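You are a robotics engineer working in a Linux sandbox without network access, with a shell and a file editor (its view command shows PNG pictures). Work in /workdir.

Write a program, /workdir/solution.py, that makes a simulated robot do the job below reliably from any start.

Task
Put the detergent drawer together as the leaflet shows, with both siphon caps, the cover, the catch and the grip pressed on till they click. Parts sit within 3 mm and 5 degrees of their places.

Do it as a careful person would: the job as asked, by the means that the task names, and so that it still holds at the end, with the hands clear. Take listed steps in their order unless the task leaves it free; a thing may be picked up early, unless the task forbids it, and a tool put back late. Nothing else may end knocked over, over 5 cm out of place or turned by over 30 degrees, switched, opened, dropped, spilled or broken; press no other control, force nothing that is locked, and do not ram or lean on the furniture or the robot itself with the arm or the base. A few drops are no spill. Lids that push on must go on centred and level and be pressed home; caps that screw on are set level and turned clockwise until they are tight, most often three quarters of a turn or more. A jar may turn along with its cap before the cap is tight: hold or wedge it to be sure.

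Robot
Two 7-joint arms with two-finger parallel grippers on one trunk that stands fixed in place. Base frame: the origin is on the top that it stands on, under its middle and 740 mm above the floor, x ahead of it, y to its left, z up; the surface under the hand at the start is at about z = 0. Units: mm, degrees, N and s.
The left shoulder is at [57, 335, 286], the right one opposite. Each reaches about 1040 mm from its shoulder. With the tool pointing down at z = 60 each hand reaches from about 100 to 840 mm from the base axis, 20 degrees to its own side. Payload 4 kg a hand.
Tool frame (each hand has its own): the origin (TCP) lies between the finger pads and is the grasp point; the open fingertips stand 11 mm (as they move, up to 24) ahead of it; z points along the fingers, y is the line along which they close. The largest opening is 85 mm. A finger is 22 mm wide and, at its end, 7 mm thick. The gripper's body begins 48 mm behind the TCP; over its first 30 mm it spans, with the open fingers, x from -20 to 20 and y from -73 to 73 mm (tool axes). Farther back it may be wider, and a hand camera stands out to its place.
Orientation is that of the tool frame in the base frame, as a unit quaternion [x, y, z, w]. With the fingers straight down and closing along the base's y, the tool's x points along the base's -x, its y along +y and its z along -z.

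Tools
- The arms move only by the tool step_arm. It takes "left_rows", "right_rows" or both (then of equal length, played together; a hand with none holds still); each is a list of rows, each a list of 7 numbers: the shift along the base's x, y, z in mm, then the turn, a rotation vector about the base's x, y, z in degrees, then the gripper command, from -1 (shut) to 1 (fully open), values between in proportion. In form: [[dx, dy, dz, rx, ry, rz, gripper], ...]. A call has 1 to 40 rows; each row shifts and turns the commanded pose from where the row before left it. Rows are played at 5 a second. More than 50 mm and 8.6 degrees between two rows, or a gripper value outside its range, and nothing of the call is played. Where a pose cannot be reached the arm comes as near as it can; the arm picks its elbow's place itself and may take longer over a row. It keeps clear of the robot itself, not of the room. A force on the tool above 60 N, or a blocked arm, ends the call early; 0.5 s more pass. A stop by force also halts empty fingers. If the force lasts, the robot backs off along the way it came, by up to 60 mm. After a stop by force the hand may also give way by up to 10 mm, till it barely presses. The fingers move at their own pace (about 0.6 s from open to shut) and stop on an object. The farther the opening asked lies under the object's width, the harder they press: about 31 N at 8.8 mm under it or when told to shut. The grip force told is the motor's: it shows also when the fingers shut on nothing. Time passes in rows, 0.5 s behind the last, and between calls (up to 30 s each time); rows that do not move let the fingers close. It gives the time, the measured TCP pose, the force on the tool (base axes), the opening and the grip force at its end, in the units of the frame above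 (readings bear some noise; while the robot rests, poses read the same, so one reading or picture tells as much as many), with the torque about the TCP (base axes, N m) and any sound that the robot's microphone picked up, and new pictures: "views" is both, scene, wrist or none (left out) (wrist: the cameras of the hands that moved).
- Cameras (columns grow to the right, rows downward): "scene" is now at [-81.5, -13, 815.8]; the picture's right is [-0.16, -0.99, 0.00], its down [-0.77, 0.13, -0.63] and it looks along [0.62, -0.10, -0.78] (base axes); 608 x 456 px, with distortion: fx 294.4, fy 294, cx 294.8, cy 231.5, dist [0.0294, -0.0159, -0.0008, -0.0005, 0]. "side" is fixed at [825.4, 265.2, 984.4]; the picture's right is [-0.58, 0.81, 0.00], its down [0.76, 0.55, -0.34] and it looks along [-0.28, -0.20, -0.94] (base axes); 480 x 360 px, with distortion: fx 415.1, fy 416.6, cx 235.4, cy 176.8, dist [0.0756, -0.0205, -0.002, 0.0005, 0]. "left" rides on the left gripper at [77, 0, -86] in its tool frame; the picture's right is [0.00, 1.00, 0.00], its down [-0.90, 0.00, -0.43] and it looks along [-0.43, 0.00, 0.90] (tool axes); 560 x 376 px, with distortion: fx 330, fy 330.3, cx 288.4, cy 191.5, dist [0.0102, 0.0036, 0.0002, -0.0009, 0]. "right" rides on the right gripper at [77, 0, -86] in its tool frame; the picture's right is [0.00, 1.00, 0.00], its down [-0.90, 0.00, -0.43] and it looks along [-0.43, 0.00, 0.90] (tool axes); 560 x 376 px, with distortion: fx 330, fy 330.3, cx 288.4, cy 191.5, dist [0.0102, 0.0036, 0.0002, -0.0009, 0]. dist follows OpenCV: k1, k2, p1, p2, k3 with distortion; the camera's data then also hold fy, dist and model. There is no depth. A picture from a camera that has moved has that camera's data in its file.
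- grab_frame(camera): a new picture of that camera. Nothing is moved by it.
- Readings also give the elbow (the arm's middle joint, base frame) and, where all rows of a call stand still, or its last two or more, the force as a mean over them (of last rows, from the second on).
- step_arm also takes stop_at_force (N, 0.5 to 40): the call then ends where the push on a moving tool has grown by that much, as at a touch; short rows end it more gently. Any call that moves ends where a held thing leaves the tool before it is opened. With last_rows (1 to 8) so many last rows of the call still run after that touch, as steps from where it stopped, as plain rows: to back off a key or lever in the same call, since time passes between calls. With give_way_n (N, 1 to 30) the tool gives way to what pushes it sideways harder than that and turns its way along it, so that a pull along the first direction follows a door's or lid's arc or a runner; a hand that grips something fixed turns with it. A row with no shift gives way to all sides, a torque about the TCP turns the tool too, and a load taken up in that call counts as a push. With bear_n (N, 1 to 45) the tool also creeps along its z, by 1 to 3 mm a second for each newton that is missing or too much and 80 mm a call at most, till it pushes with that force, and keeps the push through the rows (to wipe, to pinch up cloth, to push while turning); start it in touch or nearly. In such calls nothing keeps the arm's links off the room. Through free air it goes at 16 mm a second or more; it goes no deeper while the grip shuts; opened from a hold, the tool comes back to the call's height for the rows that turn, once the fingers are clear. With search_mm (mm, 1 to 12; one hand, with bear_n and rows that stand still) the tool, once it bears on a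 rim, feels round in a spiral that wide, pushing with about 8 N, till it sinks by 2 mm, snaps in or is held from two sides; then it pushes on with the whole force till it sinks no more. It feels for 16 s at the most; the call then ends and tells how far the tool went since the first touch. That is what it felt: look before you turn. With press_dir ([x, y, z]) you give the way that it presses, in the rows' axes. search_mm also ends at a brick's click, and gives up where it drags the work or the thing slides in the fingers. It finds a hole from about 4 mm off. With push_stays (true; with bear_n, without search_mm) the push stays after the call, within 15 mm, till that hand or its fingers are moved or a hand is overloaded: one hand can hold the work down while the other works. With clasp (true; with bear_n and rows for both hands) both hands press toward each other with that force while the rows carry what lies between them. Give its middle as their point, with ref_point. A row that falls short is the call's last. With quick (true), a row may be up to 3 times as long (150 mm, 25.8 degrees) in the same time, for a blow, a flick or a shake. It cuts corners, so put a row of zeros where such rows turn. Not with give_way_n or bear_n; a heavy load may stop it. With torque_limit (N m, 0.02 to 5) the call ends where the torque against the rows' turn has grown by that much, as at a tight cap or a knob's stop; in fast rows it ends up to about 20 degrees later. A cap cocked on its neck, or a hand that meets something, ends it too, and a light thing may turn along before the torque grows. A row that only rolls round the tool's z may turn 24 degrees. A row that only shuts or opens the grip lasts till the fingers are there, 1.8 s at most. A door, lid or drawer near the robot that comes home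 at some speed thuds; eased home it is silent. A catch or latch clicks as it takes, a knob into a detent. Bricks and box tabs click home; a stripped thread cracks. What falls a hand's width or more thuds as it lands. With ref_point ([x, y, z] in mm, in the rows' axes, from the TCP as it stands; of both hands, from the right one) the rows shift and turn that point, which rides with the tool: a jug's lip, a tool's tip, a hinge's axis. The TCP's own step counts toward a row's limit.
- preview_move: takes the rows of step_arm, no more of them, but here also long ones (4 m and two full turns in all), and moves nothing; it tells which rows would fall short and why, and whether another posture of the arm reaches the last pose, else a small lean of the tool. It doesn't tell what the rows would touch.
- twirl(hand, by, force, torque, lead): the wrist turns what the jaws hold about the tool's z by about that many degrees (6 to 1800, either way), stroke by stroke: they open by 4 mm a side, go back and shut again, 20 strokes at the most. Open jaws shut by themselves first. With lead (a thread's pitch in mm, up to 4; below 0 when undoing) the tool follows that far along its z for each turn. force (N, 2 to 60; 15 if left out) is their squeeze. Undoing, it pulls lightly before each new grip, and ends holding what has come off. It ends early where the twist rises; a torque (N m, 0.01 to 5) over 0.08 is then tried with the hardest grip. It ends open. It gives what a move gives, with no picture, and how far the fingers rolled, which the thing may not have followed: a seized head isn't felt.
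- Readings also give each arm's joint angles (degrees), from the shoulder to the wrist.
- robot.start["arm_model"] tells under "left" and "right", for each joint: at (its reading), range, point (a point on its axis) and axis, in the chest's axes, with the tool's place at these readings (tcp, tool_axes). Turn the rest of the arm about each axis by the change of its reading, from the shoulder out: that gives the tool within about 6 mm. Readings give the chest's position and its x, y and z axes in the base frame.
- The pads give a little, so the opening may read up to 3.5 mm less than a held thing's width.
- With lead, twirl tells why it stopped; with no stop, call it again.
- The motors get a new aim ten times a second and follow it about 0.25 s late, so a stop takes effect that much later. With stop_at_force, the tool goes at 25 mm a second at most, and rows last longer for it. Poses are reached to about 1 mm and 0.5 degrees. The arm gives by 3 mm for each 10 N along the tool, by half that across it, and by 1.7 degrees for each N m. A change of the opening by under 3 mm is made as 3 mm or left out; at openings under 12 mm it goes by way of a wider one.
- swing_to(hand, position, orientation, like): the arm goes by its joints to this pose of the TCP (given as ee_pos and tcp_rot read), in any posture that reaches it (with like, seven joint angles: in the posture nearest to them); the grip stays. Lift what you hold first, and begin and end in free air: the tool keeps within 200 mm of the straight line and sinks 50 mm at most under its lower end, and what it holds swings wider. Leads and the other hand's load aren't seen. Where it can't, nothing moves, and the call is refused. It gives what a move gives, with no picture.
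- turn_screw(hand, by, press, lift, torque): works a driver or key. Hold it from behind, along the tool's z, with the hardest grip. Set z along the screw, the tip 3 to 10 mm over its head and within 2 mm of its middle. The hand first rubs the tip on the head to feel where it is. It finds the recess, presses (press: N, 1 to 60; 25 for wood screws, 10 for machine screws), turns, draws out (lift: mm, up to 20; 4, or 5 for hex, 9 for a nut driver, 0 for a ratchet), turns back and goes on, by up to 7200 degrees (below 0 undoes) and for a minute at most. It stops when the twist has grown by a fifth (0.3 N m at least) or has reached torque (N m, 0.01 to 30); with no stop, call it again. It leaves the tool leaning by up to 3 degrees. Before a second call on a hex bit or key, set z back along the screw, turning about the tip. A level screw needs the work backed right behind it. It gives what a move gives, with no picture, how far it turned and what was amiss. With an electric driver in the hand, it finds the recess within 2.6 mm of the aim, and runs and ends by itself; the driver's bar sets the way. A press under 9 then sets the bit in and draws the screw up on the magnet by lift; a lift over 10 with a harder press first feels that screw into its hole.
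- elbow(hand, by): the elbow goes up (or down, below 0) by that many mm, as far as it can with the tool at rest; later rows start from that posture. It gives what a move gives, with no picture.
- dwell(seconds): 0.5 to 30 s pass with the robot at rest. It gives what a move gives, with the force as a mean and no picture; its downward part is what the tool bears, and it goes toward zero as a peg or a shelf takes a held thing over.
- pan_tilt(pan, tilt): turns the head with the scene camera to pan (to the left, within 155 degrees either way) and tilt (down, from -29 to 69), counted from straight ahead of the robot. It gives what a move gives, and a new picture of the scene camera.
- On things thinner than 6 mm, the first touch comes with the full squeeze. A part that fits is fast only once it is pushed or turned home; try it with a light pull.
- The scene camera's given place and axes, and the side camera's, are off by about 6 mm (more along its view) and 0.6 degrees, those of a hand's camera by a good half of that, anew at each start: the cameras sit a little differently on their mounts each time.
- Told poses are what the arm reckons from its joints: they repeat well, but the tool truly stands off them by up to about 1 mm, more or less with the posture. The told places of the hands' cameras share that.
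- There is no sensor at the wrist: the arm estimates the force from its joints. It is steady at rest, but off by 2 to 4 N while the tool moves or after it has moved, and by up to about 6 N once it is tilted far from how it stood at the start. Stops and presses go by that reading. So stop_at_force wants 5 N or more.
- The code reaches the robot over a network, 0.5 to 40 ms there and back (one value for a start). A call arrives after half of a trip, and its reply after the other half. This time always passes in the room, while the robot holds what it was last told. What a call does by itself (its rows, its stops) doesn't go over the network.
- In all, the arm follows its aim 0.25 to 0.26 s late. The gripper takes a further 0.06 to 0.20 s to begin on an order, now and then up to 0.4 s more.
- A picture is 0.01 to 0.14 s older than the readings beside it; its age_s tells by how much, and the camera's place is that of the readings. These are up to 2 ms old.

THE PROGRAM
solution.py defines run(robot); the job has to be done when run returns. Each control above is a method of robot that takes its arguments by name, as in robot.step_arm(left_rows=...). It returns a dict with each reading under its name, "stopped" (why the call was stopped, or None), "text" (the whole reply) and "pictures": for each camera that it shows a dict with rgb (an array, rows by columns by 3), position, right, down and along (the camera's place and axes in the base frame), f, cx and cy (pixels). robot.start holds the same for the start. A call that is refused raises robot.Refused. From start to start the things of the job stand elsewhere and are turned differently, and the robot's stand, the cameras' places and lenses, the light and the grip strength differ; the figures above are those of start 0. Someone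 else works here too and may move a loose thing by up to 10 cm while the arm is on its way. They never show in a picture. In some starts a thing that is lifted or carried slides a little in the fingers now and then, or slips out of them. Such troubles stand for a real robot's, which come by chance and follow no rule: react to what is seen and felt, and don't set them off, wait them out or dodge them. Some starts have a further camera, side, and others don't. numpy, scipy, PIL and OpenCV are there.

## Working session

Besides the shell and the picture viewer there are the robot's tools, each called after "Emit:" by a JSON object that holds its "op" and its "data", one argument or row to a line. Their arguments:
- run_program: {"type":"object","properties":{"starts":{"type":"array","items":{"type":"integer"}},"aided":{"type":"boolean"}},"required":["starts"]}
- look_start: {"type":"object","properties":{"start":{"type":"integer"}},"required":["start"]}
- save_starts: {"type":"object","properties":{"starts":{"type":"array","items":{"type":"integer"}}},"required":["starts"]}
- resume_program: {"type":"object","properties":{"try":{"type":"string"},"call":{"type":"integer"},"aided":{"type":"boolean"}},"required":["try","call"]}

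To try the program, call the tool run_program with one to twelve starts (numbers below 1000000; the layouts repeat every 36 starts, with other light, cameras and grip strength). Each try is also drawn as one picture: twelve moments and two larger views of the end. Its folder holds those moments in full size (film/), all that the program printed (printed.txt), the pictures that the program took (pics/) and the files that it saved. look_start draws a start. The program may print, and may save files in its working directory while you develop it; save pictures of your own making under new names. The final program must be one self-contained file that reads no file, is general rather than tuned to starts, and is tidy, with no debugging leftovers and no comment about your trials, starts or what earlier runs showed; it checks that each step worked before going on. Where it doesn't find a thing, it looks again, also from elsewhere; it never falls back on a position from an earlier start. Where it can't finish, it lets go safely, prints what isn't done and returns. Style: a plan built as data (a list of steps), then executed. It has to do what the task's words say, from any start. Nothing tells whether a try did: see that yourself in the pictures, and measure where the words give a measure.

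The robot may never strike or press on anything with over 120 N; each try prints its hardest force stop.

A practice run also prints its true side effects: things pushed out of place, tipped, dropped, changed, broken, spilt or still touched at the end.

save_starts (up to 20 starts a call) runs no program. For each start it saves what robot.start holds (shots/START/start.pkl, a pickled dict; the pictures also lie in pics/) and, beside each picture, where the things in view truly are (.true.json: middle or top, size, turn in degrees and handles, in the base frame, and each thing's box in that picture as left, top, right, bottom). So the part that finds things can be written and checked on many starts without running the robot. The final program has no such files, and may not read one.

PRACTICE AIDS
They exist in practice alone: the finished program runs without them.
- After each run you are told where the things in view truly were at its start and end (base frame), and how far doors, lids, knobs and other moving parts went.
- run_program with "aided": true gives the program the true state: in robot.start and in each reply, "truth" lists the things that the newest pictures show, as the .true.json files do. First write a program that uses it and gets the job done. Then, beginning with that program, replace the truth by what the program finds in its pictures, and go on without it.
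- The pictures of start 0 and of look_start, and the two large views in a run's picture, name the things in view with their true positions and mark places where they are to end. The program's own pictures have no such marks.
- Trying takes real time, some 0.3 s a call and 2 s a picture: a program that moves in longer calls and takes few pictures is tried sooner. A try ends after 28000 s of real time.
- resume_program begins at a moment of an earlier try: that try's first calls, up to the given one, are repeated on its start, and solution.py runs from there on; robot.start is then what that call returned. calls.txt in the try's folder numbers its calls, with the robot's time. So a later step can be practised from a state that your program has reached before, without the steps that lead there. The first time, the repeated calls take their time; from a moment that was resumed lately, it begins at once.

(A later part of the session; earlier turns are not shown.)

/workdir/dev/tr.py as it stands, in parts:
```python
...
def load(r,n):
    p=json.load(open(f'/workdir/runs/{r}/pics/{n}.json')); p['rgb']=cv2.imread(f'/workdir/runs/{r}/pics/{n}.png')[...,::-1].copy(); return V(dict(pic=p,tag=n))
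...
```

```bash
cd /workdir; cat dev/model0.py; cat dev/e4.py; cat dev/ba4.py; cat tab2.py; python tab2.py
```

```text
exec(open('/workdir/src/a_geom.py').read())
import pickle
from scipy.optimize import least_squares
np.set_printoptions(precision=2,suppress=True,linewidth=200)
class V:
    def __init__(s,shot):
        p=shot['pic']; s.p=p; s.tag=shot['tag']; s.rgb=p['rgb']
        s.T=np.eye(4); s.T[:3,:3]=Rotation.from_matrix(np.stack([p['right'],p['down'],p['along']],1)).as_matrix(); s.T[:3,3]=p['position']
        s.img=cv2.GaussianBlur(s.rgb.astype('f4'),(0,0),0.6)
    def pix(s,q):
        p=s.p; x=q[:,0]/q[:,2]; y=q[:,1]/q[:,2]; k1,k2,p1,p2,k3=p['dist']; r=x*x+y*y; f=1+k1*r+k2*r*r
        return np.stack([p['f']*(x*f+2*p1*x*y+p2*(r+2*x*x))+p['cx'], p['fy']*(y*f+p1*(r+2*y*y)+2*p2*x*y)+p['cy']],1)
def visible(shape,C,view):
    # C: object -> camera
    eye=inverse(C)[:3,3]; P=shape.points
    fc=np.einsum('nkj,nj->nk',shape.faces,unit(eye-P))
    use=((fc[:,0]>0)!=(fc[:,1]>0))|((fc>0).all(1)&shape.sharp)
    idx=np.flatnonzero(use); q=apply(C,P[idx]); idx=idx[q[:,2]>20]
    uv=view.pix(apply(C,P[idx])); h,w=view.rgb.shape[:2]
    idx=idx[(uv[:,0]>8)&(uv[:,0]<w-8)&(uv[:,1]>8)&(uv[:,1]<h-8)]
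    if not len(idx): return idx
    out=P[idx]+0.15*unit(shape.faces[idx].sum(1))
    return idx[~shape.hides(eye,out)]
def measure(shape,C,view,reach,mask=None):
    idx=visible(shape,C,view)
    if not len(idx): return idx,None,None,None
    P=shape.points[idx]; uv=view.pix(apply(C,P)); t=unit(view.pix(apply(C,P+0.2*shape.tangents[idx]))-uv); n=np.stack([-t[:,1],t[:,0]],1)
    off=np.arange(-reach-1,reach+1.01,0.5)
    prof=0
    for a in (-1.5,0,1.5):
        g=(uv[:,None]+off[None,:,None]*n[:,None]+a*t[:,None]).astype('f4')
        prof=prof+cv2.remap(view.img,g[...,0],g[...,1],cv2.INTER_CUBIC,borderMode=cv2.BORDER_REPLICATE)/3
    gr=norm(prof[:,2:]-prof[:,:-2]); o=off[1:-1]
    pk=(gr[:,1:-1]>=gr[:,:-2])&(gr[:,1:-1]>gr[:,2:])
    sc=np.where(pk,gr[:,1:-1]*np.exp(-0.5*(o[1:-1]/(0.7*reach))**2),0); k=sc.argmax(1)+1; r=np.arange(len(k))
    a,b,c=gr[r,k-1],gr[r,k],gr[r,k+1]; d=o[k]+0.25*(a-c)/np.minimum(a-2*b+c,-1e-6)
    ok=(sc.max(1)>0)&(b>8)
    if mask is not None: ok&=~mask[uv[:,1].astype(int),uv[:,0].astype(int)]
    return idx[ok],(uv+d[:,None]*n)[ok],n[ok],np.clip(b[ok]/40,0,1)
def overlay(shape,C,view,f=3,crop=True,color=(0,0,255)):
    im=cv2.resize(view.rgb[...,::-1],None,fx=f,fy=f,interpolation=cv2.INTER_CUBIC)
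    idx=visible(shape,C,view); uv=(view.pix(apply(C,shape.points[idx]))+.5)*f-.5
    for u,v in uv: cv2.circle(im,(int(u*16),int(v*16)),14,color,-1,cv2.LINE_AA,4)
    if crop and len(uv):
        a=np.maximum(uv.min(0)-25,0).astype(int); b=(uv.max(0)+25).astype(int); im=im[a[1]:b[1],a[0]:b[0]]
    return im
def tile(ims,W=1800):
    rows=[];cur=[];w=0
    for im in ims:
        if w+im.shape[1]>W and cur: rows.append(cur);cur=[];w=0
        cur.append(im[:,:W]);w+=cur[-1].shape[1]
    rows.append(cur); out=[]
    for r in rows:
        H=max(i.shape[0] for i in r); R=np.zeros((H,W,3),'u1'); x=0
        for i in r: R[:i.shape[0],x:x+i.shape[1]]=i; x+=i.shape[1]
        out.append(R)
    return np.vstack(out)
def fingermask(v):
    m=np.zeros(v.rgb.shape[:2],'u1'); cv2.fillPoly(m,[np.array([[0,330],[100,290],[150,232],[192,232],[192,376],[0,376]]),np.array([[560,335],[490,300],[440,234],[398,234],[398,376],[560,376]])],1); return m>0
def body(d):
    L,W,H,t=d['L'],d['W'],d['H'],d['t']
    s=[block(-L,L,W-t,W,0,H),block(-L,L,-W,-W+t,0,H),block(-L,-L+t,-W+t,W-t,0,H),block(L-t,L,-W+t,W-t,0,H),
       block(-L+t,L-t,d['m0'],d['m1'],0,H),block(d['c0'],d['c1'],d['m1'],W-t,0,H),block(-L+t,L-t,-W+t,W-t,0,d['floor']),
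       block(L,d['r0'],-d['nw'],d['nw'],0,d['nh']),block(d['r0'],d['r1'],-d['rw'],d['rw'],0,d['rh'],top=(0.8,2.5)),
       rod(d['p1x'],d['py'],d['pr'],0,d['ph'],1),rod(d['p2x'],d['py'],d['pr'],0,d['ph'],1),
       rod(d['kx'],d['ky'],d['kR'],0,d['kh0']),rod(d['kx'],d['ky'],d['kr'],d['kh0'],d['kh'],1)]
    for x in (d['s1'],d['s2']):
        for sg in (-1,1):
            s+= [block(x+sg*d['g0'],x+sg*d['g1'],d['m0']-d['rd'],d['m0'],0,d['ribh']),block(x+sg*d['g0'],x+sg*d['g1'],-W+t,-W+t+d['rd'],0,d['ribh'])]
    return Shape(*s)
BD=dict(L=120,W=65,H=52,t=3,m0=-1.5,m1=1.5,c0=-3,c1=3,floor=3,r0=125,r1=128,nw=10,nh=48,rw=20,rh=48,p1x=-85,p2x=-35,py=32,pr=5,ph=36,kx=60,ky=32,kR=9,kh0=38,kr=5,kh=50,s1=-70,s2=42,g0=2.7,g1=5.7,rd=6,ribh=46)
def fitdims(build,d,keys,Cs,vs,reaches,masks=None,free_view=True,Cfun=None,x0=None):
    d=dict(d); Cs=list(Cs); x=None if x0 is None else np.array(x0,float)
    for reach in reaches:
        sh=build(d)
        cur=Cs if Cfun is None else [Cfun(x,i) for i in range(len(vs))]
        M=[measure(sh,c,v,reach,fingermask(v) if masks is None else masks[i]) for i,(c,v) in enumerate(zip(cur,vs))]
        dP=[]
        for k in keys:
            for e in (1e-3,-1e-3):
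                s2=build({**d,k:d[k]+e})
                if len(s2.points)==len(sh.points): break
            dP.append((s2.points-sh.points)/e if len(s2.points)==len(sh.points) else 0*sh.points)
        dP=np.array(dP).reshape(len(keys),len(sh.points),3); nk=len(keys)
        def res(y):
            P=sh.points+np.tensordot(y[:nk],dP,1); out=[y[:nk]*0.05]
            for i,(v,m) in enumerate(zip(vs,M)):
                if not len(m[0]): continue
                c=Cs[i]@pose(*y[nk+6*i:nk+6*i+6]) if Cfun is None else Cfun(x+y[nk:],i)
                out.append(m[3]*((v.pix(apply(c,P[m[0]]))-m[1])*m[2]).sum(1))
            return np.concatenate(out)
        r=least_squares(res,np.zeros(nk+(6*len(vs) if Cfun is None else len(x))),loss='cauchy',f_scale=max(reach/5,.3),max_nfev=12)
        for k,y in zip(keys,r.x): d[k]+=y
        if Cfun is None: Cs=[c@pose(*r.x[nk+6*i:nk+6*i+6]) for i,c in enumerate(Cs)]
        else: x=x+r.x[nk:]
        print(reach,'med',round(np.median(abs(r.fun)),3),len(r.fun))
    print({k:round(float(d[k]),2) for k in keys})
    return d,(Cs if Cfun is None else x)
import pickle
np.set_printoptions(precision=2,suppress=True,linewidth=200)
def down(yaw,x=0,y=0,z=0): return pose(x,y,z,rz=yaw)@pose(ry=180)
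def run(robot):
    st=robot.start; chest=pose(*st['chest position']); chest[:3,:3]=np.array(st['chest axes']).T
    ch={h:Chain(st['arm_model'][h],chest) for h in('left','right')}
    last=[st]; G={'left':1,'right':1}; shots=[]
    def T(h):
        t=pose(*last[0][h+'_ee_pos']); t[:3,:3]=Rotation.from_quat(last[0][h+'_tcp_rot']).as_matrix(); return t
    def Q(h): return np.array(last[0][h+'_joint angles'])
    def swing(h,goal,sw=0):
        q=ch[h].follow(ch[h].posture(goal,sw),goal,keep=2); t0=last[0]['clock']
        try: last[0]=robot.swing_to(hand=h,position=goal[:3,3].tolist(),orientation=Rotation.from_matrix(goal[:3,:3]).as_quat().tolist(),like=q.tolist())
        except robot.Refused as e: print('REFUSED',e,q); return
        print('swing',q,'dq',Q(h)-q,'err',T(h)[:3,3]-goal[:3,3],turn_between(goal,T(h)),'fk',ch[h].forward(Q(h))[0][:3,3]-T(h)[:3,3],'t',round(last[0]['clock']-t0,1),last[0]['stopped'])
    def move(h,goal,step=40,still=0,**kw):
        t=T(h); d=goal[:3,3]-t[:3,3]; rv=turn_between(t,goal); n=int(max(1,np.ceil(norm(d)/step),np.ceil(norm(rv)/8)))
        q=Q(h)
        for i in range(1,n+1):
            m=pose(0,0,0,*(rv*i/n))@t; m[:3,3]=t[:3,3]+d*i/n; q=ch[h].follow(q,m)
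        last[0]=robot.step_arm(**{h+'_rows':[[*(d/n).tolist(),*(rv/n).tolist(),G[h]]]*n+[[0,0,0,0,0,0,G[h]]]*still},**kw)
        print('move',d,'err',T(h)[:3,3]-goal[:3,3],turn_between(goal,T(h)),'dq',Q(h)-q,'F',last[0][h+'_ft_force'],last[0]['stopped'] or '')
    def grip(h,w):
        G[h]=w/42.5-1; last[0]=robot.step_arm(**{h+'_rows':[[0,0,0,0,0,0,G[h]]]}); print('grip',last[0][h+'_grip_width'],last[0][h+'_grasp_force'])
    def snap(h,tag):
        r=robot.grab_frame(camera=h); shots.append(dict(tag=tag,hand=h,pic=r['pictures'][h],pose=(T(h)[:3,3],T(h)[:3,:3]),w=last[0][h+'_grip_width']))
    for h in ch: print(ch[h].signs,ch[h].shoulder,ch[h].upper,ch[h].fore,ch[h].hand,ch[h].tool,ch[h].points)
    swing('right',down(0,360,-300,400))
    swing('left',down(0,400,0,300))
    swing('left',pose(300,40,230,rz=180)@pose(ry=180-35)); snap('left','trunk1')
    swing('left',pose(200,140,200,rz=225)@pose(ry=180-35)); snap('left','trunk2')
    swing('left',pose(300,150,230,rz=150)@pose(ry=180-35)); snap('left','base')
    swing('left',down(0,420,-70,150)); grip('left',0)
    g=down(0,420,-70,60); move('left',g)
    for i in range(4): move('left',g)
    g=down(0,421,-70.5,60)
    for i in range(3): move('left',g,still=2)
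    g=down(0,421,-70.5,35); move('left',g,step=8); move('left',g)
    move('left',down(0,421,-70.5,15),step=1,stop_at_force=5); print(last[0]['text'])
    move('left',down(0,421,-70.5,60))
    move('left',down(0,421,-70.5,30));
    for z in (26,25,24,23,22,21): move('left',down(0,421,-70.5,z),still=3)
    move('left',down(0,421,-70.5,160))
    move('left',down(80,560,-20,160));move('left',down(0,600,200,160));move('left',down(-90,450,100,160))
    for name,p,yaw,z,w in [('catch',(346,-134),0,28,50),('cover',(624,-134),126-180,36,30)]:
        swing('right',down(0,330,-330,420))
        swing('left',down(yaw,*p,150)@pose(ry=0 if name=='catch' else 0)); grip('left',w)
        move('left',down(yaw,*p,z)); grip('left',0); move('left',down(yaw,*p,150)); snap('left',name+'_held')
        swing('left',pose(430,150,200,rx=-70)@down(90))
        swing('right',down(0,430,-200,350))
        swing('right',pose(430,-30,330,rx=20)@down(90)); snap('right',name+'_u')
        swing('right',pose(430,20,230,rx=30)@down(90)); snap('right',name+'_v')
        swing('right',down(0,430,-200,350));swing('right',down(0,330,-330,420))
        swing('left',down(yaw,*p,150)); move('left',down(yaw,*p,z+8)); move('left',down(yaw,*p,z-3),step=2,stop_at_force=5); grip('left',w); move('left',down(yaw,*p,150))
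    swing('left',down(83,510,105,150)); grip('left',25); move('left',down(83,510,105,55)); grip('left',0); move('left',down(83,510,105,60),still=3)
    move('left',down(123,470,205,60),step=15); snap('left','bodyheld'); move('left',down(123,470,205,52),step=2,stop_at_force=5); grip('left',25); move('left',down(123,470,205,200))
    pickle.dump(shots,open('shots.pkl','wb'))
exec(open('/workdir/dev/model0.py').read())
S=pickle.load(open('/workdir/runs/006_start0/shots.pkl','rb'))
W={'w10':9.9,'w20':20,'w30':29.9,'w45':44.9,'w60':60,'w85':84.9}
vs=[V(s) for s in S if s['tag'] in W]
x=pickle.load(open('/workdir/dev/x3.pkl','rb'))
M0=pose(77,0,-85.35,-19.97,-19.97,88.34); M=M0@pose(*x[6:])
def fing(d,w):
    s=[]
    ph=np.arcsin((w/2-d['a'])/57.15); tip=d['tip']-57.15*(1-np.cos(ph))
    for sg in (-1,1):
        s.append(block(-d['hw'],d['hw'],sg*(w/2+d['i']),sg*(w/2+d['o']),tip-d['len'],tip,top=(d['c'],0)))
    sh=Shape(*s,spacing=1.0)
    P=sh.points
    keep=((P[:,0]>d['hw']-.01)&(P[:,2]<tip-d['c']-1)&((abs(P[:,1])>w/2+1.5)|(P[:,2]>1e3)))|((abs(P[:,2]-tip+d['c'])<.01)&(P[:,0]>0)&(abs(P[:,1])>w/2+1.5)&(abs(P[:,1])<w/2+5.5))|((P[:,0]<-d['hw']+.01)&(P[:,2]<tip-5))|((P[:,2]>tip-.01)&(abs(P[:,0])<7))
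    for k in ('points','tangents','faces','sharp'): setattr(sh,k,getattr(sh,k)[keep])
    return sh
d=dict(a=5.3,tip=24,hw=11,i=0,o=6.5,len=36.5,c=2)
for v in vs:
    v.img=cv2.GaussianBlur((255*(v.rgb/255)**0.6).astype('f4'),(0,0),0.6)
    print(v.tag,end=' ')
    z=np.zeros(v.rgb.shape[:2],bool)
    d2,_=fitdims(lambda d:fing(d,W[v.tag]),d,['tip','i','o','len','c'],[None],[v],(3,2,2),masks=[z],Cfun=lambda x,i:inverse(M),x0=[0])
v.rgb=v.img.astype('u1'); cv2.imwrite('/workdir/pics/a.png',overlay(fing(d2,84.9),inverse(M),v,4))
d=d2; sh=fing(d,85.1); X=[]
for s in [i for i in range(40) if i!=26]:
    D=pickle.load(open(f'/workdir/shots/{s}/start.pkl','rb'))
    for h in ('left','right'):
        v=V(dict(pic=D['pictures'][h],tag='')); v.img=cv2.GaussianBlur((255*(v.rgb/255)**0.6).astype('f4'),(0,0),0.6)
        # coarse search over shifts of the camera
        g=cv2.GaussianBlur(np.hypot(*[norm(cv2.Sobel(v.img,-1,*a)) for a in((1,0),(0,1))]).clip(0,150),(0,0),1)
        idx=visible(sh,inverse(M0),v); P=sh.points[idx]
        c=np.array(list(itertools.product(np.arange(-8,8.1,.5),np.arange(-8,8.1,.5),np.arange(-9,9.1,1.5))))
        q=apply(inverse(M0),P)[None]-c[:,None]; uv=v.pix(q.reshape(-1,3)).round().astype(int)
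        sc=g[uv[:,1].clip(0,375),uv[:,0].clip(0,559)].reshape(len(c),-1).mean(1)
        y=np.r_[c[sc.argmax()],0,0,0]
        for reach in (3,2,2):
            m=measure(sh,inverse(M0@pose(*y)),v,reach)
            r=least_squares(lambda y:np.r_[m[3]*((v.pix(apply(inverse(M0@pose(*y)),sh.points[m[0]]))-m[1])*m[2]).sum(1),y[3:]*2],y,loss='cauchy',f_scale=.5); y=r.x
        X.append(np.r_[(M0@pose(*y))[:3,3],y[3:],np.median(abs(r.fun))])
X=np.array(X); print(X[:10]); print('mean',X.mean(0),'sd',X.std(0),'max',X.max(0),X.min(0))
import json,glob,pickle,sys
short={'detergent drawer body':'B','detergent drawer leaflet':'L','drawer front panel':'P','drawer grip':'G','liquid flap':'F','powder comb':'C','release catch':'R','siphon cap':'S','slotted drying stand':'St','softener cover':'Cv'}
others=set();sizes={}
for s in [i for i in range(40) if i!=26]:
    d=pickle.load(open(f'shots/{s}/start.pkl','rb'))
    th={}
    for f in sorted(glob.glob(f'shots/{s}/pics/*.true.json')):
        for t in json.load(open(f))['things']:
            th[(t['name'],tuple(t['centre']))]=t
    o=f"{s:2d} "
    for k,t in sorted(th.items()):
        if t['name'] in short:
            o+=f"{short[t['name']]}({t['centre'][0]:.0f},{t['centre'][1]:.0f},{t['yaw']:.0f}) "
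            sizes.setdefault(t['name'],set()).add((tuple(t['size']),t['tilt'],t['centre'][2]))
        else: others.add(t['name'])
    print(o)
print(others);print(sizes)
 0 B(510,105,-97) L(455,-337,173) P(274,81,164) G(371,73,-24) F(700,-2,-168) C(749,8,-168) R(346,-134,-19) S(657,189,-102) S(857,-26,92) St(725,3,-168) Cv(624,-134,126) 
 1 B(272,536,35) L(538,147,-145) P(161,182,-61) G(265,155,138) F(433,485,-148) C(475,512,-148) R(611,461,150) S(430,321,-21) S(545,431,-56) St(454,498,-148) Cv(269,331,-126) 
 2 B(393,114,0) L(429,-341,171) P(143,-51,7) G(260,-38,137) F(699,53,-166) C(748,65,-166) R(166,87,70) S(357,-156,104) S(648,-106,-25) Cv(504,-119,124) 
 3 B(392,358,-134) L(685,141,-124) P(176,412,69) G(379,122,-134) F(574,427,-127) C(604,466,-127) R(273,165,17) S(599,286,-151) S(679,500,-169) St(589,447,-127) Cv(489,240,-163) 
 4 B(515,134,-98) L(556,-326,-170) P(329,110,-13) G(199,-167,-124) F(656,73,-164) C(704,87,-164) R(233,-69,118) S(385,-70,94) S(682,-92,161) St(680,80,-164) Cv(553,-93,144) 
 5 B(612,157,84) L(533,-307,180) P(319,25,-90) G(370,-55,-153) F(781,-44,178) C(831,-46,178) R(365,-132,-169) S(611,-144,56) S(715,-145,102) Cv(619,-67,175) 
 6 B(501,164,46) L(417,-275,167) P(232,159,88) G(312,61,86) F(720,25,175) C(770,20,175) R(278,-5,-27) S(664,-93,-73) S(748,-157,-95) St(745,23,175) Cv(530,-57,-155) 
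 7 B(578,123,95) L(523,-334,172) P(276,56,10) G(406,-43,128) F(715,37,-170) C(764,45,-170) R(731,-128,-32) S(530,-59,111) S(821,-70,22) St(739,41,-170) Cv(629,-85,177) 
 8 B(510,131,167) L(519,-293,-172) P(245,184,-122) G(429,-35,114) F(697,92,-171) C(746,100,-171) R(604,-45,-10) S(550,-62,-180) S(814,10,82) Cv(238,-84,-15) 
 9 B(224,527,180) L(522,161,-136) P(294,219,177) G(367,324,48) F(524,583,-153) C(569,605,-153) R(446,620,104) S(530,456,-178) S(646,437,-145) St(547,594,-153) Cv(441,398,135) 
10 B(432,160,11) L(471,-293,-176) P(258,-20,9) G(130,17,35) F(660,11,-161) C(708,27,-161) R(602,207,-4) S(534,32,103) S(537,-48,-174) St(684,19,-161) Cv(419,-21,-164) 
11 B(417,113,101) L(441,-290,170) P(223,225,-140) G(218,-62,78) F(689,63,163) C(737,48,163) R(452,-96,-146) S(304,-118,18) S(501,-92,-87) St(713,55,163) Cv(577,97,-80) 
12 B(562,118,1) L(632,-321,-172) P(305,21,179) G(308,-142,122) F(762,-33,165) C(810,-46,165) R(392,-104,147) S(525,-146,23) S(696,-14,116) Cv(562,-46,-174) 
13 B(430,133,-18) L(539,-318,-176) P(399,3,91) G(219,-126,-100) F(696,-53,154) C(741,-75,154) R(546,-6,74) S(701,-161,61) S(722,60,-112) Cv(556,-117,-13) 
14 B(491,163,-102) L(483,-340,173) P(251,104,-51) G(464,-106,-89) F(703,34,-163) C(751,49,-163) R(405,-160,-65) S(538,-22,-126) S(791,-52,16) St(727,42,-163) Cv(625,-139,30) 
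15 B(344,114,17) L(445,-324,-174) P(156,-72,171) G(149,120,107) F(639,-16,171) C(688,-24,171) R(223,-28,-76) S(271,-88,-128) S(616,-100,-4) Cv(506,-90,147) 
16 B(224,409,115) L(578,21,-132) P(189,117,-49) G(264,-28,-98) F(425,503,-145) C(466,532,-145) R(396,87,151) S(329,143,168) S(622,318,-84) St(446,518,-145) Cv(480,268,4) 
17 B(208,417,-51) L(560,85,-144) P(130,205,-44) G(261,111,133) F(399,421,-123) C(426,463,-123) R(60,48,-43) S(263,235,86) S(343,114,154) St(413,442,-123) Cv(373,279,91) 
18 B(470,131,-168) L(490,-266,175) P(284,2,-2) G(448,-40,-93) F(696,98,-146) C(738,126,-146) R(401,-97,152) S(461,-100,-47) S(490,7,89) St(717,112,-146) Cv(594,-58,-156) 
19 B(568,120,-79) L(628,-337,-177) P(387,90,17) G(279,-92,-129) F(784,55,165) C(833,42,165) R(585,-62,87) S(388,-109,113) S(743,-142,-111) Cv(477,-121,96) 
20 B(568,139,-153) L(462,-305,-178) P(287,128,-75) G(589,-133,69) F(677,-56,171) C(727,-64,171) R(264,-46,-155) S(597,-66,-5) S(752,173,-16) St(702,-60,171) Cv(467,-64,167) 
21 B(340,136,12) L(431,-314,-174) P(211,-112,108) G(384,-98,-42) F(682,-135,-165) C(730,-122,-165) R(688,15,-99) S(559,-154,-176) S(648,100,-64) St(706,-128,-165) Cv(555,-61,2) 
22 B(483,151,118) L(516,-334,177) P(281,145,-179) G(328,-98,-11) F(716,-58,-160) C(763,-41,-160) R(673,-194,22) S(573,-60,-96) S(639,-33,-52) St(739,-49,-160) Cv(470,-124,-162) 
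23 B(440,63,-86) L(462,-330,179) P(294,169,-38) G(250,-137,-140) F(604,76,-162) C(651,92,-162) R(640,-114,121) S(559,-64,-136) S(620,-49,5) St(627,84,-162) Cv(387,-161,165) 
24 B(503,147,-51) L(522,-269,175) P(266,201,-147) G(305,-115,-80) F(701,95,170) C(751,87,170) R(325,75,-125) S(715,-63,-143) S(775,-73,-150) St(726,91,170) Cv(533,-76,-92) 
25 B(580,185,-126) L(501,-310,-176) P(373,19,179) G(444,-11,78) F(778,76,173) C(828,70,173) R(634,-83,-90) S(602,-35,-47) S(699,-64,-106) Cv(276,20,14) 
27 B(624,219,-155) L(550,-324,173) P(317,98,151) G(545,43,166) F(689,7,-154) C(733,29,-154) R(506,-115,150) S(730,-175,-175) S(742,-105,-151) St(711,18,-154) Cv(243,-49,-1) 
28 B(522,115,-73) L(484,-329,-173) P(233,114,-50) G(264,-109,-100) F(666,5,174) C(716,0,174) R(359,43,25) S(443,-123,-122) S(595,-167,130) St(691,2,174) Cv(559,-89,-171) 
29 B(254,409,142) L(573,60,-132) P(162,90,-96) G(442,159,111) F(534,397,-121) C(560,440,-121) R(355,486,-37) S(298,111,-33) S(487,223,83) St(547,418,-121) Cv(340,206,-136) 
30 B(568,140,122) L(556,-326,178) P(246,90,-136) G(415,-121,64) F(739,96,170) C(788,87,170) R(299,-148,70) S(693,-60,119) S(769,-43,-156) Cv(587,-108,-52) 
31 B(575,181,85) L(495,-332,173) P(369,22,-168) G(433,-145,-32) F(771,-5,166) C(820,-17,166) R(479,-29,167) S(670,5,109) S(715,88,151) Cv(564,-107,164) 
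32 B(394,138,72) L(342,-339,-174) P(170,59,24) G(198,-81,168) F(640,-4,-162) C(688,12,-162) R(255,1,167) S(637,-97,-61) S(666,-184,153) St(664,4,-162) Cv(313,-88,-177) 
33 B(522,153,-135) L(470,-302,175) P(344,132,-11) G(367,-94,-151) F(795,72,-157) C(841,92,-157) R(505,-150,-107) S(450,-146,-52) S(666,-114,-136) Cv(537,-58,-160) 
34 B(270,505,-99) L(568,168,-140) P(281,299,137) G(285,188,166) F(453,608,-162) C(501,624,-162) R(372,182,121) S(525,423,93) S(638,540,167) St(477,616,-162) Cv(417,314,30) 
35 B(392,148,-133) L(391,-329,-169) P(166,135,178) G(181,0,-157) F(629,-33,162) C(677,-48,162) R(560,64,-12) S(647,111,147) S(662,-187,152) St(653,-41,162) Cv(317,-124,-169) 
36 B(510,105,-97) L(455,-337,173) P(274,81,164) G(371,73,-24) F(700,-2,-168) C(749,8,-168) R(346,-134,-19) S(657,189,-102) S(857,-26,92) Cv(624,-134,126) 
37 B(272,536,35) L(538,147,-145) P(161,182,-61) G(265,155,138) F(433,485,-148) C(475,512,-148) R(611,461,150) S(430,321,-21) S(545,431,-56) St(454,498,-148) Cv(269,331,-126) 
38 B(393,114,0) L(429,-341,171) P(143,-51,7) G(260,-38,137) F(699,53,-166) C(748,65,-166) R(166,87,70) S(357,-156,104) S(648,-106,-25) St(723,59,-166) Cv(504,-119,124) 
39 B(392,357,-134) L(685,141,-124) P(176,412,69) G(379,122,-134) F(574,426,-127) C(604,466,-127) R(273,165,17) S(599,286,-151) S(679,500,-169) St(589,446,-127) Cv(489,240,-163) 
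{'medium bamboo cane', 'cane rest', 'thin bamboo cane', 'thick bamboo cane'}
{'detergent drawer body': {((248.0, 130.0, 52.0), 0, 26.0)}, 'detergent drawer leaflet': {((420.0, 193.0, 265.0), 0, 133.0)}, 'drawer front panel': {((22.0, 156.0, 80.0), 0, 40.0)}, 'drawer grip': {((20.0, 80.0, 16.0), 0, 8.0)}, 'liquid flap': {((4.0, 59.0, 66.0), 0, 38.0)}, 'powder comb': {((4.0, 59.0, 66.0), 0, 38.0)}, 'release catch': {((24.0, 24.0, 20.0), 0, 10.0)}, 'siphon cap': {((18.0, 18.0, 39.0), 90, 9.0)}, 'slotted drying stand': {((100.0, 80.0, 18.0), 0, 9.0)}, 'softener cover': {((118.0, 64.0, 26.0), 0, 13.0)}}
```

View /workdir/start0/pics/000_scene.png

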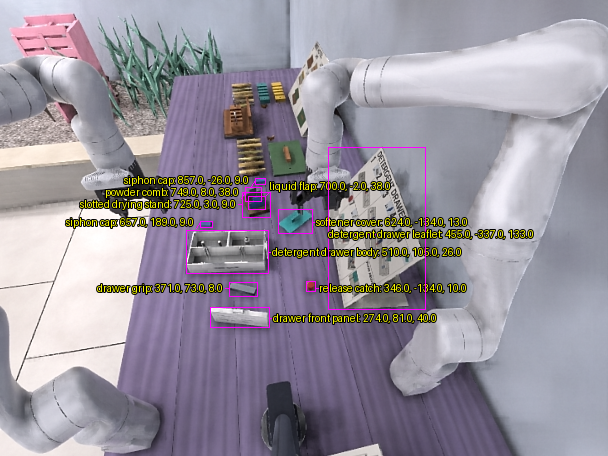

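```bash
cd /workdir; ls runs/*; ls runs/005_start0/pics | head -80; cat dev/mont.py dev/tr.py dev/ortho.py dev/explib.py; cat shots/0/pics/000_left.true.json | head -50
```

```text
runs/002_start1:
pics

runs/004_start0:
calls.txt
film
film.png
pics
printed.txt
shots.pkl
solution.py

runs/005_start0:
calls.txt
film
film.png
pics
printed.txt
shots.pkl
solution.py

runs/006_start0:
calls.txt
film
film.png
pics
printed.txt
shots.pkl
solution.py

runs/007_start0:
calls.txt
film
film.png
pics
printed.txt
solution.py
000_left.json
000_left.png
000_right.json
000_right.png
000_scene.json
000_scene.png
000_side.json
000_side.png
006_left.json
006_left.png
010_left.json
010_left.png
015_left.json
015_left.png
020_left.json
020_left.png
025_left.json
025_left.png
029_left.json
029_left.png
034_left.json
034_left.png
039_left.json
039_left.png
044_left.json
044_left.png
049_left.json
049_left.png
054_left.json
054_left.png
059_left.json
059_left.png
064_left.json
064_left.png
069_left.json
069_left.png
074_left.json
074_left.png
079_left.json
079_left.png
084_left.json
084_left.png
091_left.json
091_left.png
098_left.json
098_left.png
103_left.json
103_left.png
112_left.json
112_left.png
117_left.json
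117_left.png
121_left.json
121_left.png
import pickle,numpy as np,cv2,sys
def mont(S,tags,name,cols=2,f=2):
    ims=[]
    for t in tags:
        s=[q for q in S if q['tag']==t]
        if not s: continue
        im=cv2.resize(s[0]['pic']['rgb'][...,::-1],None,fx=f,fy=f,interpolation=cv2.INTER_CUBIC)
        cv2.putText(im,t,(10,30),0,1,(0,255,255),2); ims.append(im)
    while len(ims)%cols: ims.append(ims[0]*0)
    cv2.imwrite(name,np.vstack([np.hstack(ims[i:i+cols]) for i in range(0,len(ims),cols)]))
if __name__=='__main__':
    S=pickle.load(open(sys.argv[1]+'/shots.pkl','rb'))
    print([s['tag'] for s in S])
    mont(S,sys.argv[3].split(','),sys.argv[2],int(sys.argv[4]) if len(sys.argv)>4 else 2,float(sys.argv[5]) if len(sys.argv)>5 else 1.6)
exec(open('/workdir/dev/model0.py').read())
import json
def load(r,n):
    p=json.load(open(f'/workdir/runs/{r}/pics/{n}.json')); p['rgb']=cv2.imread(f'/workdir/runs/{r}/pics/{n}.png')[...,::-1].copy(); return V(dict(pic=p,tag=n))
xc=pickle.load(open('/workdir/dev/x3.pkl','rb'))
sh=Shape(rod(0,0,50,0,8),block(-40,0,-20,20,8,400),rod(60,330,46,0,280),spacing=5)
ims=[]
for n in ('006_left','008_left','011_left'):
    v=load('007_start0',n); v.rgb=(255*(v.rgb/255)**0.7).astype('u1'); ims.append(overlay(sh,inverse(v.T@pose(*xc[6:])),v,1.5,crop=False))
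ims.append(cv2.resize(load('007_start0','060_right').rgb[...,::-1],None,fx=1.5,fy=1.5))
cv2.imwrite('/workdir/pics/a.png',tile(ims,1680))
import pickle,numpy as np,cv2,json,glob
def proj(pic,P):
    R=np.stack([pic['right'],pic['down'],pic['along']]); q=(P-pic['position'])@R.T
    z=q[...,2]; x=q[...,0]/z; y=q[...,1]/z; k1,k2,p1,p2,k3=pic['dist']; r=x*x+y*y; f=1+k1*r+k2*r*r
    u=pic['f']*(x*f+2*p1*x*y+p2*(r+2*x*x))+pic['cx']; v=pic['fy']*(y*f+p1*(r+2*y*y)+2*p2*x*y)+pic['cy']
    bad=(z<1)|(r>2.2); u[bad]=-9
    return u.astype('f4'),v.astype('f4')
def ortho(pic,s=3):
    xs=np.arange(1100,-200,-s); ys=np.arange(950,-650,-s)
    Y,Xx=np.meshgrid(ys,xs); u,v=proj(pic,np.stack([Xx,Y,0*Y],-1).astype(float))
    im=cv2.remap(pic['rgb'][...,::-1].copy(),u,v,cv2.INTER_LINEAR)
    T=lambda x,y:(int((950-y)/s),int((1100-x)/s))
    for k in range(-600,1101,200):
        cv2.line(im,T(k,950),T(k,-650),(0,255,255) if k==0 else (90,90,90),1); cv2.line(im,T(1100,k),T(-200,k),(0,255,255) if k==0 else (90,90,90),1)
    for sy,c in ((335,(0,255,0)),(-335,(0,0,255))):
        cv2.circle(im,T(57,sy),int(728/s),c,1); cv2.circle(im,T(57,sy),int(235/s),c,1)
    return im
if __name__=='__main__':
    ims=[]
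    for s in (0,2,27,17,9,3):
        d=pickle.load(open(f'shots/{s}/start.pkl','rb')); im=ortho(d['pictures']['scene']); cv2.putText(im,str(s),(10,30),0,1,(0,255,255),2); ims.append(im)
    cv2.imwrite('pics/a.png',np.vstack([np.hstack(ims[:3]),np.hstack(ims[3:])]))
import numpy as np, pickle, cv2
from scipy.spatial.transform import Rotation as Rot
CAM_P=np.array([77.,0,-86])
CAM_R=np.array([[0,1,0],[-0.903,0,-0.4297],[-0.4297,0,0.903]]).T
def unit(v):
    v=np.asarray(v,float); return v/np.linalg.norm(v)
def down(yaw):
    return Rot.from_euler('z',yaw,degrees=True).as_matrix()@np.diag([-1.,1,-1])
class X:
    def __init__(s,robot):
        s.r=robot; s.last=robot.start; s.g={'left':1,'right':1}; s.shots=[]
    def pose(s,h):
        return np.array(s.last[h+'_ee_pos']),Rot.from_quat(s.last[h+'_tcp_rot']).as_matrix()
    def go(s,h,p,R=None,g=None,step=40,**kw):
        p0,R0=s.pose(h)
        if R is None: R=R0
        if g is not None: s.g[h]=g
        d=np.array(p)-p0; rv=Rot.from_matrix(R@R0.T).as_rotvec(degrees=True)
        n=int(max(1,np.ceil(np.linalg.norm(d)/step),np.ceil(np.linalg.norm(rv)/8)))
        rows=[[*(d/n),*(rv/n),s.g[h]]]*n
        rows=[[float(x) for x in r] for r in rows]
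        while rows:
            s.last=s.r.step_arm(**{h+'_rows':rows[:40]},**kw); rows=rows[40:]
            if s.last['stopped']: print('STOP',s.last['stopped']); break
        p1,R1=s.pose(h)
        print('go',h,np.round(p,1),'err',np.round(p1-p,1),np.round(Rot.from_matrix(R1@R.T).as_rotvec(degrees=True),1),'F',s.last[h+'_ft_force'],'w',s.last[h+'_grip_width'],'j',s.last[h+'_joint angles'])
        return s.last
    def snap(s,h,tag=''):
        r=s.r.grab_frame(camera=h)
        s.shots.append(dict(tag=tag,hand=h,pic=r['pictures'][h],truth=r.get('truth'),pose=s.pose(h) if h in('left','right') else None))
        return r
    def look(s,h,target,direction,dist,up=(0,0,1),tag='',swing=False):
        a=unit(direction); dn=-(np.array(up,float)-a*np.dot(up,a)); dn=unit(dn); rt=np.cross(dn,a)
        Rc=np.stack([rt,dn,a],1); R=Rc@CAM_R.T
        p=np.array(target)-a*dist-R@CAM_P
        if swing:
            s.last=s.r.swing_to(hand=h,position=[float(x) for x in p],orientation=[float(x) for x in Rot.from_matrix(R).as_quat()])
        else: s.go(h,p,R)
        return s.snap(h,tag)
    def save(s):
        pickle.dump(s.shots,open('shots.pkl','wb'))
{"time_s": 0.0, "things": [{"name": "detergent drawer body", "centre": [510.0, 105.0, 26.0], "size": [248.0, 130.0, 52.0], "yaw": -97.0, "tilt": 0, "foot_top_z": [0.0, 52.0], "box": [3, 69, 262, 222]}, {"name": "liquid flap", "centre": [700.0, -2.0, 38.0], "size": [4.0, 59.0, 66.0], "yaw": -168.0, "tilt": 0, "foot_top_z": [5.0, 71.0], "box": [57, 273, 114, 310]}, {"name": "powder comb", "centre": [749.0, 8.0, 38.0], "size": [4.0, 59.0, 66.0], "yaw": -168.0, "tilt": 0, "foot_top_z": [5.0, 71.0], "box": [75, 305, 101, 325]}, {"name": "drawer front panel", "centre": [274.0, 81.0, 40.0], "size": [22.0, 156.0, 80.0], "yaw": 164.0,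 "tilt": 0, "foot_top_z": [0.0, 80.0]}, {"name": "siphon cap", "centre": [657.0, 189.0, 9.0], "size": [18.0, 18.0, 39.0], "yaw": -102.0, "tilt": 90, "foot_top_z": [0.0, 18.0], "box": [214, 240, 246, 258]}, {"name": "siphon cap", "centre": [857.0, -26.0, 9.0], "size": [18.0, 18.0, 39.0], "yaw": 92.0, "tilt": 90, "foot_top_z": [0.0, 18.0]}, {"name": "softener cover", "centre": [624.0, -134.0, 13.0], "size": [118.0, 64.0, 26.0], "yaw": 126.0, "tilt": 0, "foot_top_z": [0.0, 26.0], "box": [-1, 194, 30, 244]}, {"name": "release catch", "centre": [346.0, -134.0, 10.0], "size": [24.0, 24.0, 20.0], "yaw": -19.0, "tilt": 0, "foot_top_z": [0.0, 20.0]}, {"name": "drawer grip", "centre": [371.0, 73.0, 8.0], "size": [20.0, 80.0, 16.0], "yaw": -24.0, "tilt": 0, "foot_top_z": [0.0, 16.0], "box": [45, -3, 137, 35]}, {"name": "detergent drawer leaflet", "centre": [455.0, -337.0, 133.0], "size": [420.0, 193.0, 265.0], "yaw": 173.0, "tilt": 0, "foot_top_z": [0.0, 265.0]}, {"name": "slotted drying stand", "centre": [725.0, 3.0, 9.0], "size": [100.0, 80.0, 18.0], "yaw": -168.0, "tilt": 0, "foot_top_z": [0.0, 18.0], "box": [56, 252, 127, 313]}]}
```

```bash
cd /workdir; python - <<'E'
import pickle
S=pickle.load(open('runs/005_start0/shots.pkl','rb')); print([s['tag'] for s in S])
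S=pickle.load(open('runs/006_start0/shots.pkl','rb')); print([s['tag'] for s in S])
S=pickle.load(open('runs/004_start0/shots.pkl','rb')); print([s['tag'] for s in S])
E
cat runs/007_start0/calls.txt | head -30
```

```text
['top-70', 'top0', 'top70', 'top', 'ob1', 'ob2', 'ob3', 'ob4', 'ob5', 'railtop', 'rail', 'rail2', 'ptop', 'p1', 'p2', 'p3', 'flap', 'flapside', 'cap1', 'cap2', 'cover2', 'catch', 'grip']
['g1', 'g2', 'closed', 'g3', 'w10', 'w20', 'w30', 'w45', 'w60', 'w85', 'g4', 'g5', 'grip_pre', 'grip_held', 'grip_u', 'grip_v', 'grip_x', 'catch_pre', 'catch_held', 'catch_u', 'catch_v', 'catch_x', 'cover_pre', 'cover_held', 'cover_u', 'cover_v', 'cover_x', 'panel_pre', 'panel_held', 'panel_u', 'panel_v', 'panel_x']
['', '', '', '', '', '', '', '', '', '']
1 2.7 s swing_to
2 6.7 s swing_to
3 15.8 s swing_to
4 15.8 s grab_frame
5 18.5 s swing_to
6 18.6 s grab_frame
7 21.0 s swing_to
8 21.1 s grab_frame
9 28.7 s swing_to
10 30.0 s step_arm
11 31.3 s step_arm
12 32.2 s step_arm
13 33.0 s step_arm
14 33.7 s step_arm
15 34.4 s step_arm
16 35.6 s step_arm
17 36.7 s step_arm
18 37.9 s step_arm
19 39.2 s step_arm
20 40.0 s step_arm
21 43.8 s step_arm
22 44.5 s step_arm
23 45.3 s step_arm
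24 46.6 s step_arm
25 48.0 s step_arm
26 49.3 s step_arm
27 50.6 s step_arm
28 52.0 s step_arm
29 53.3 s step_arm
30 54.8 s step_arm
```

```bash
cd /workdir; python dev/mont.py runs/005_start0 pics/a.png top,ob1,rail,p1,flap,flapside,cap1,cap2,cover2 3 1.15 >/dev/null; python dev/mont.py runs/006_start0 pics/b.png w85,w20,grip_held,grip_u,panel_held,panel_u 3 1.15 > /dev/null
```

```text
(no output)
```

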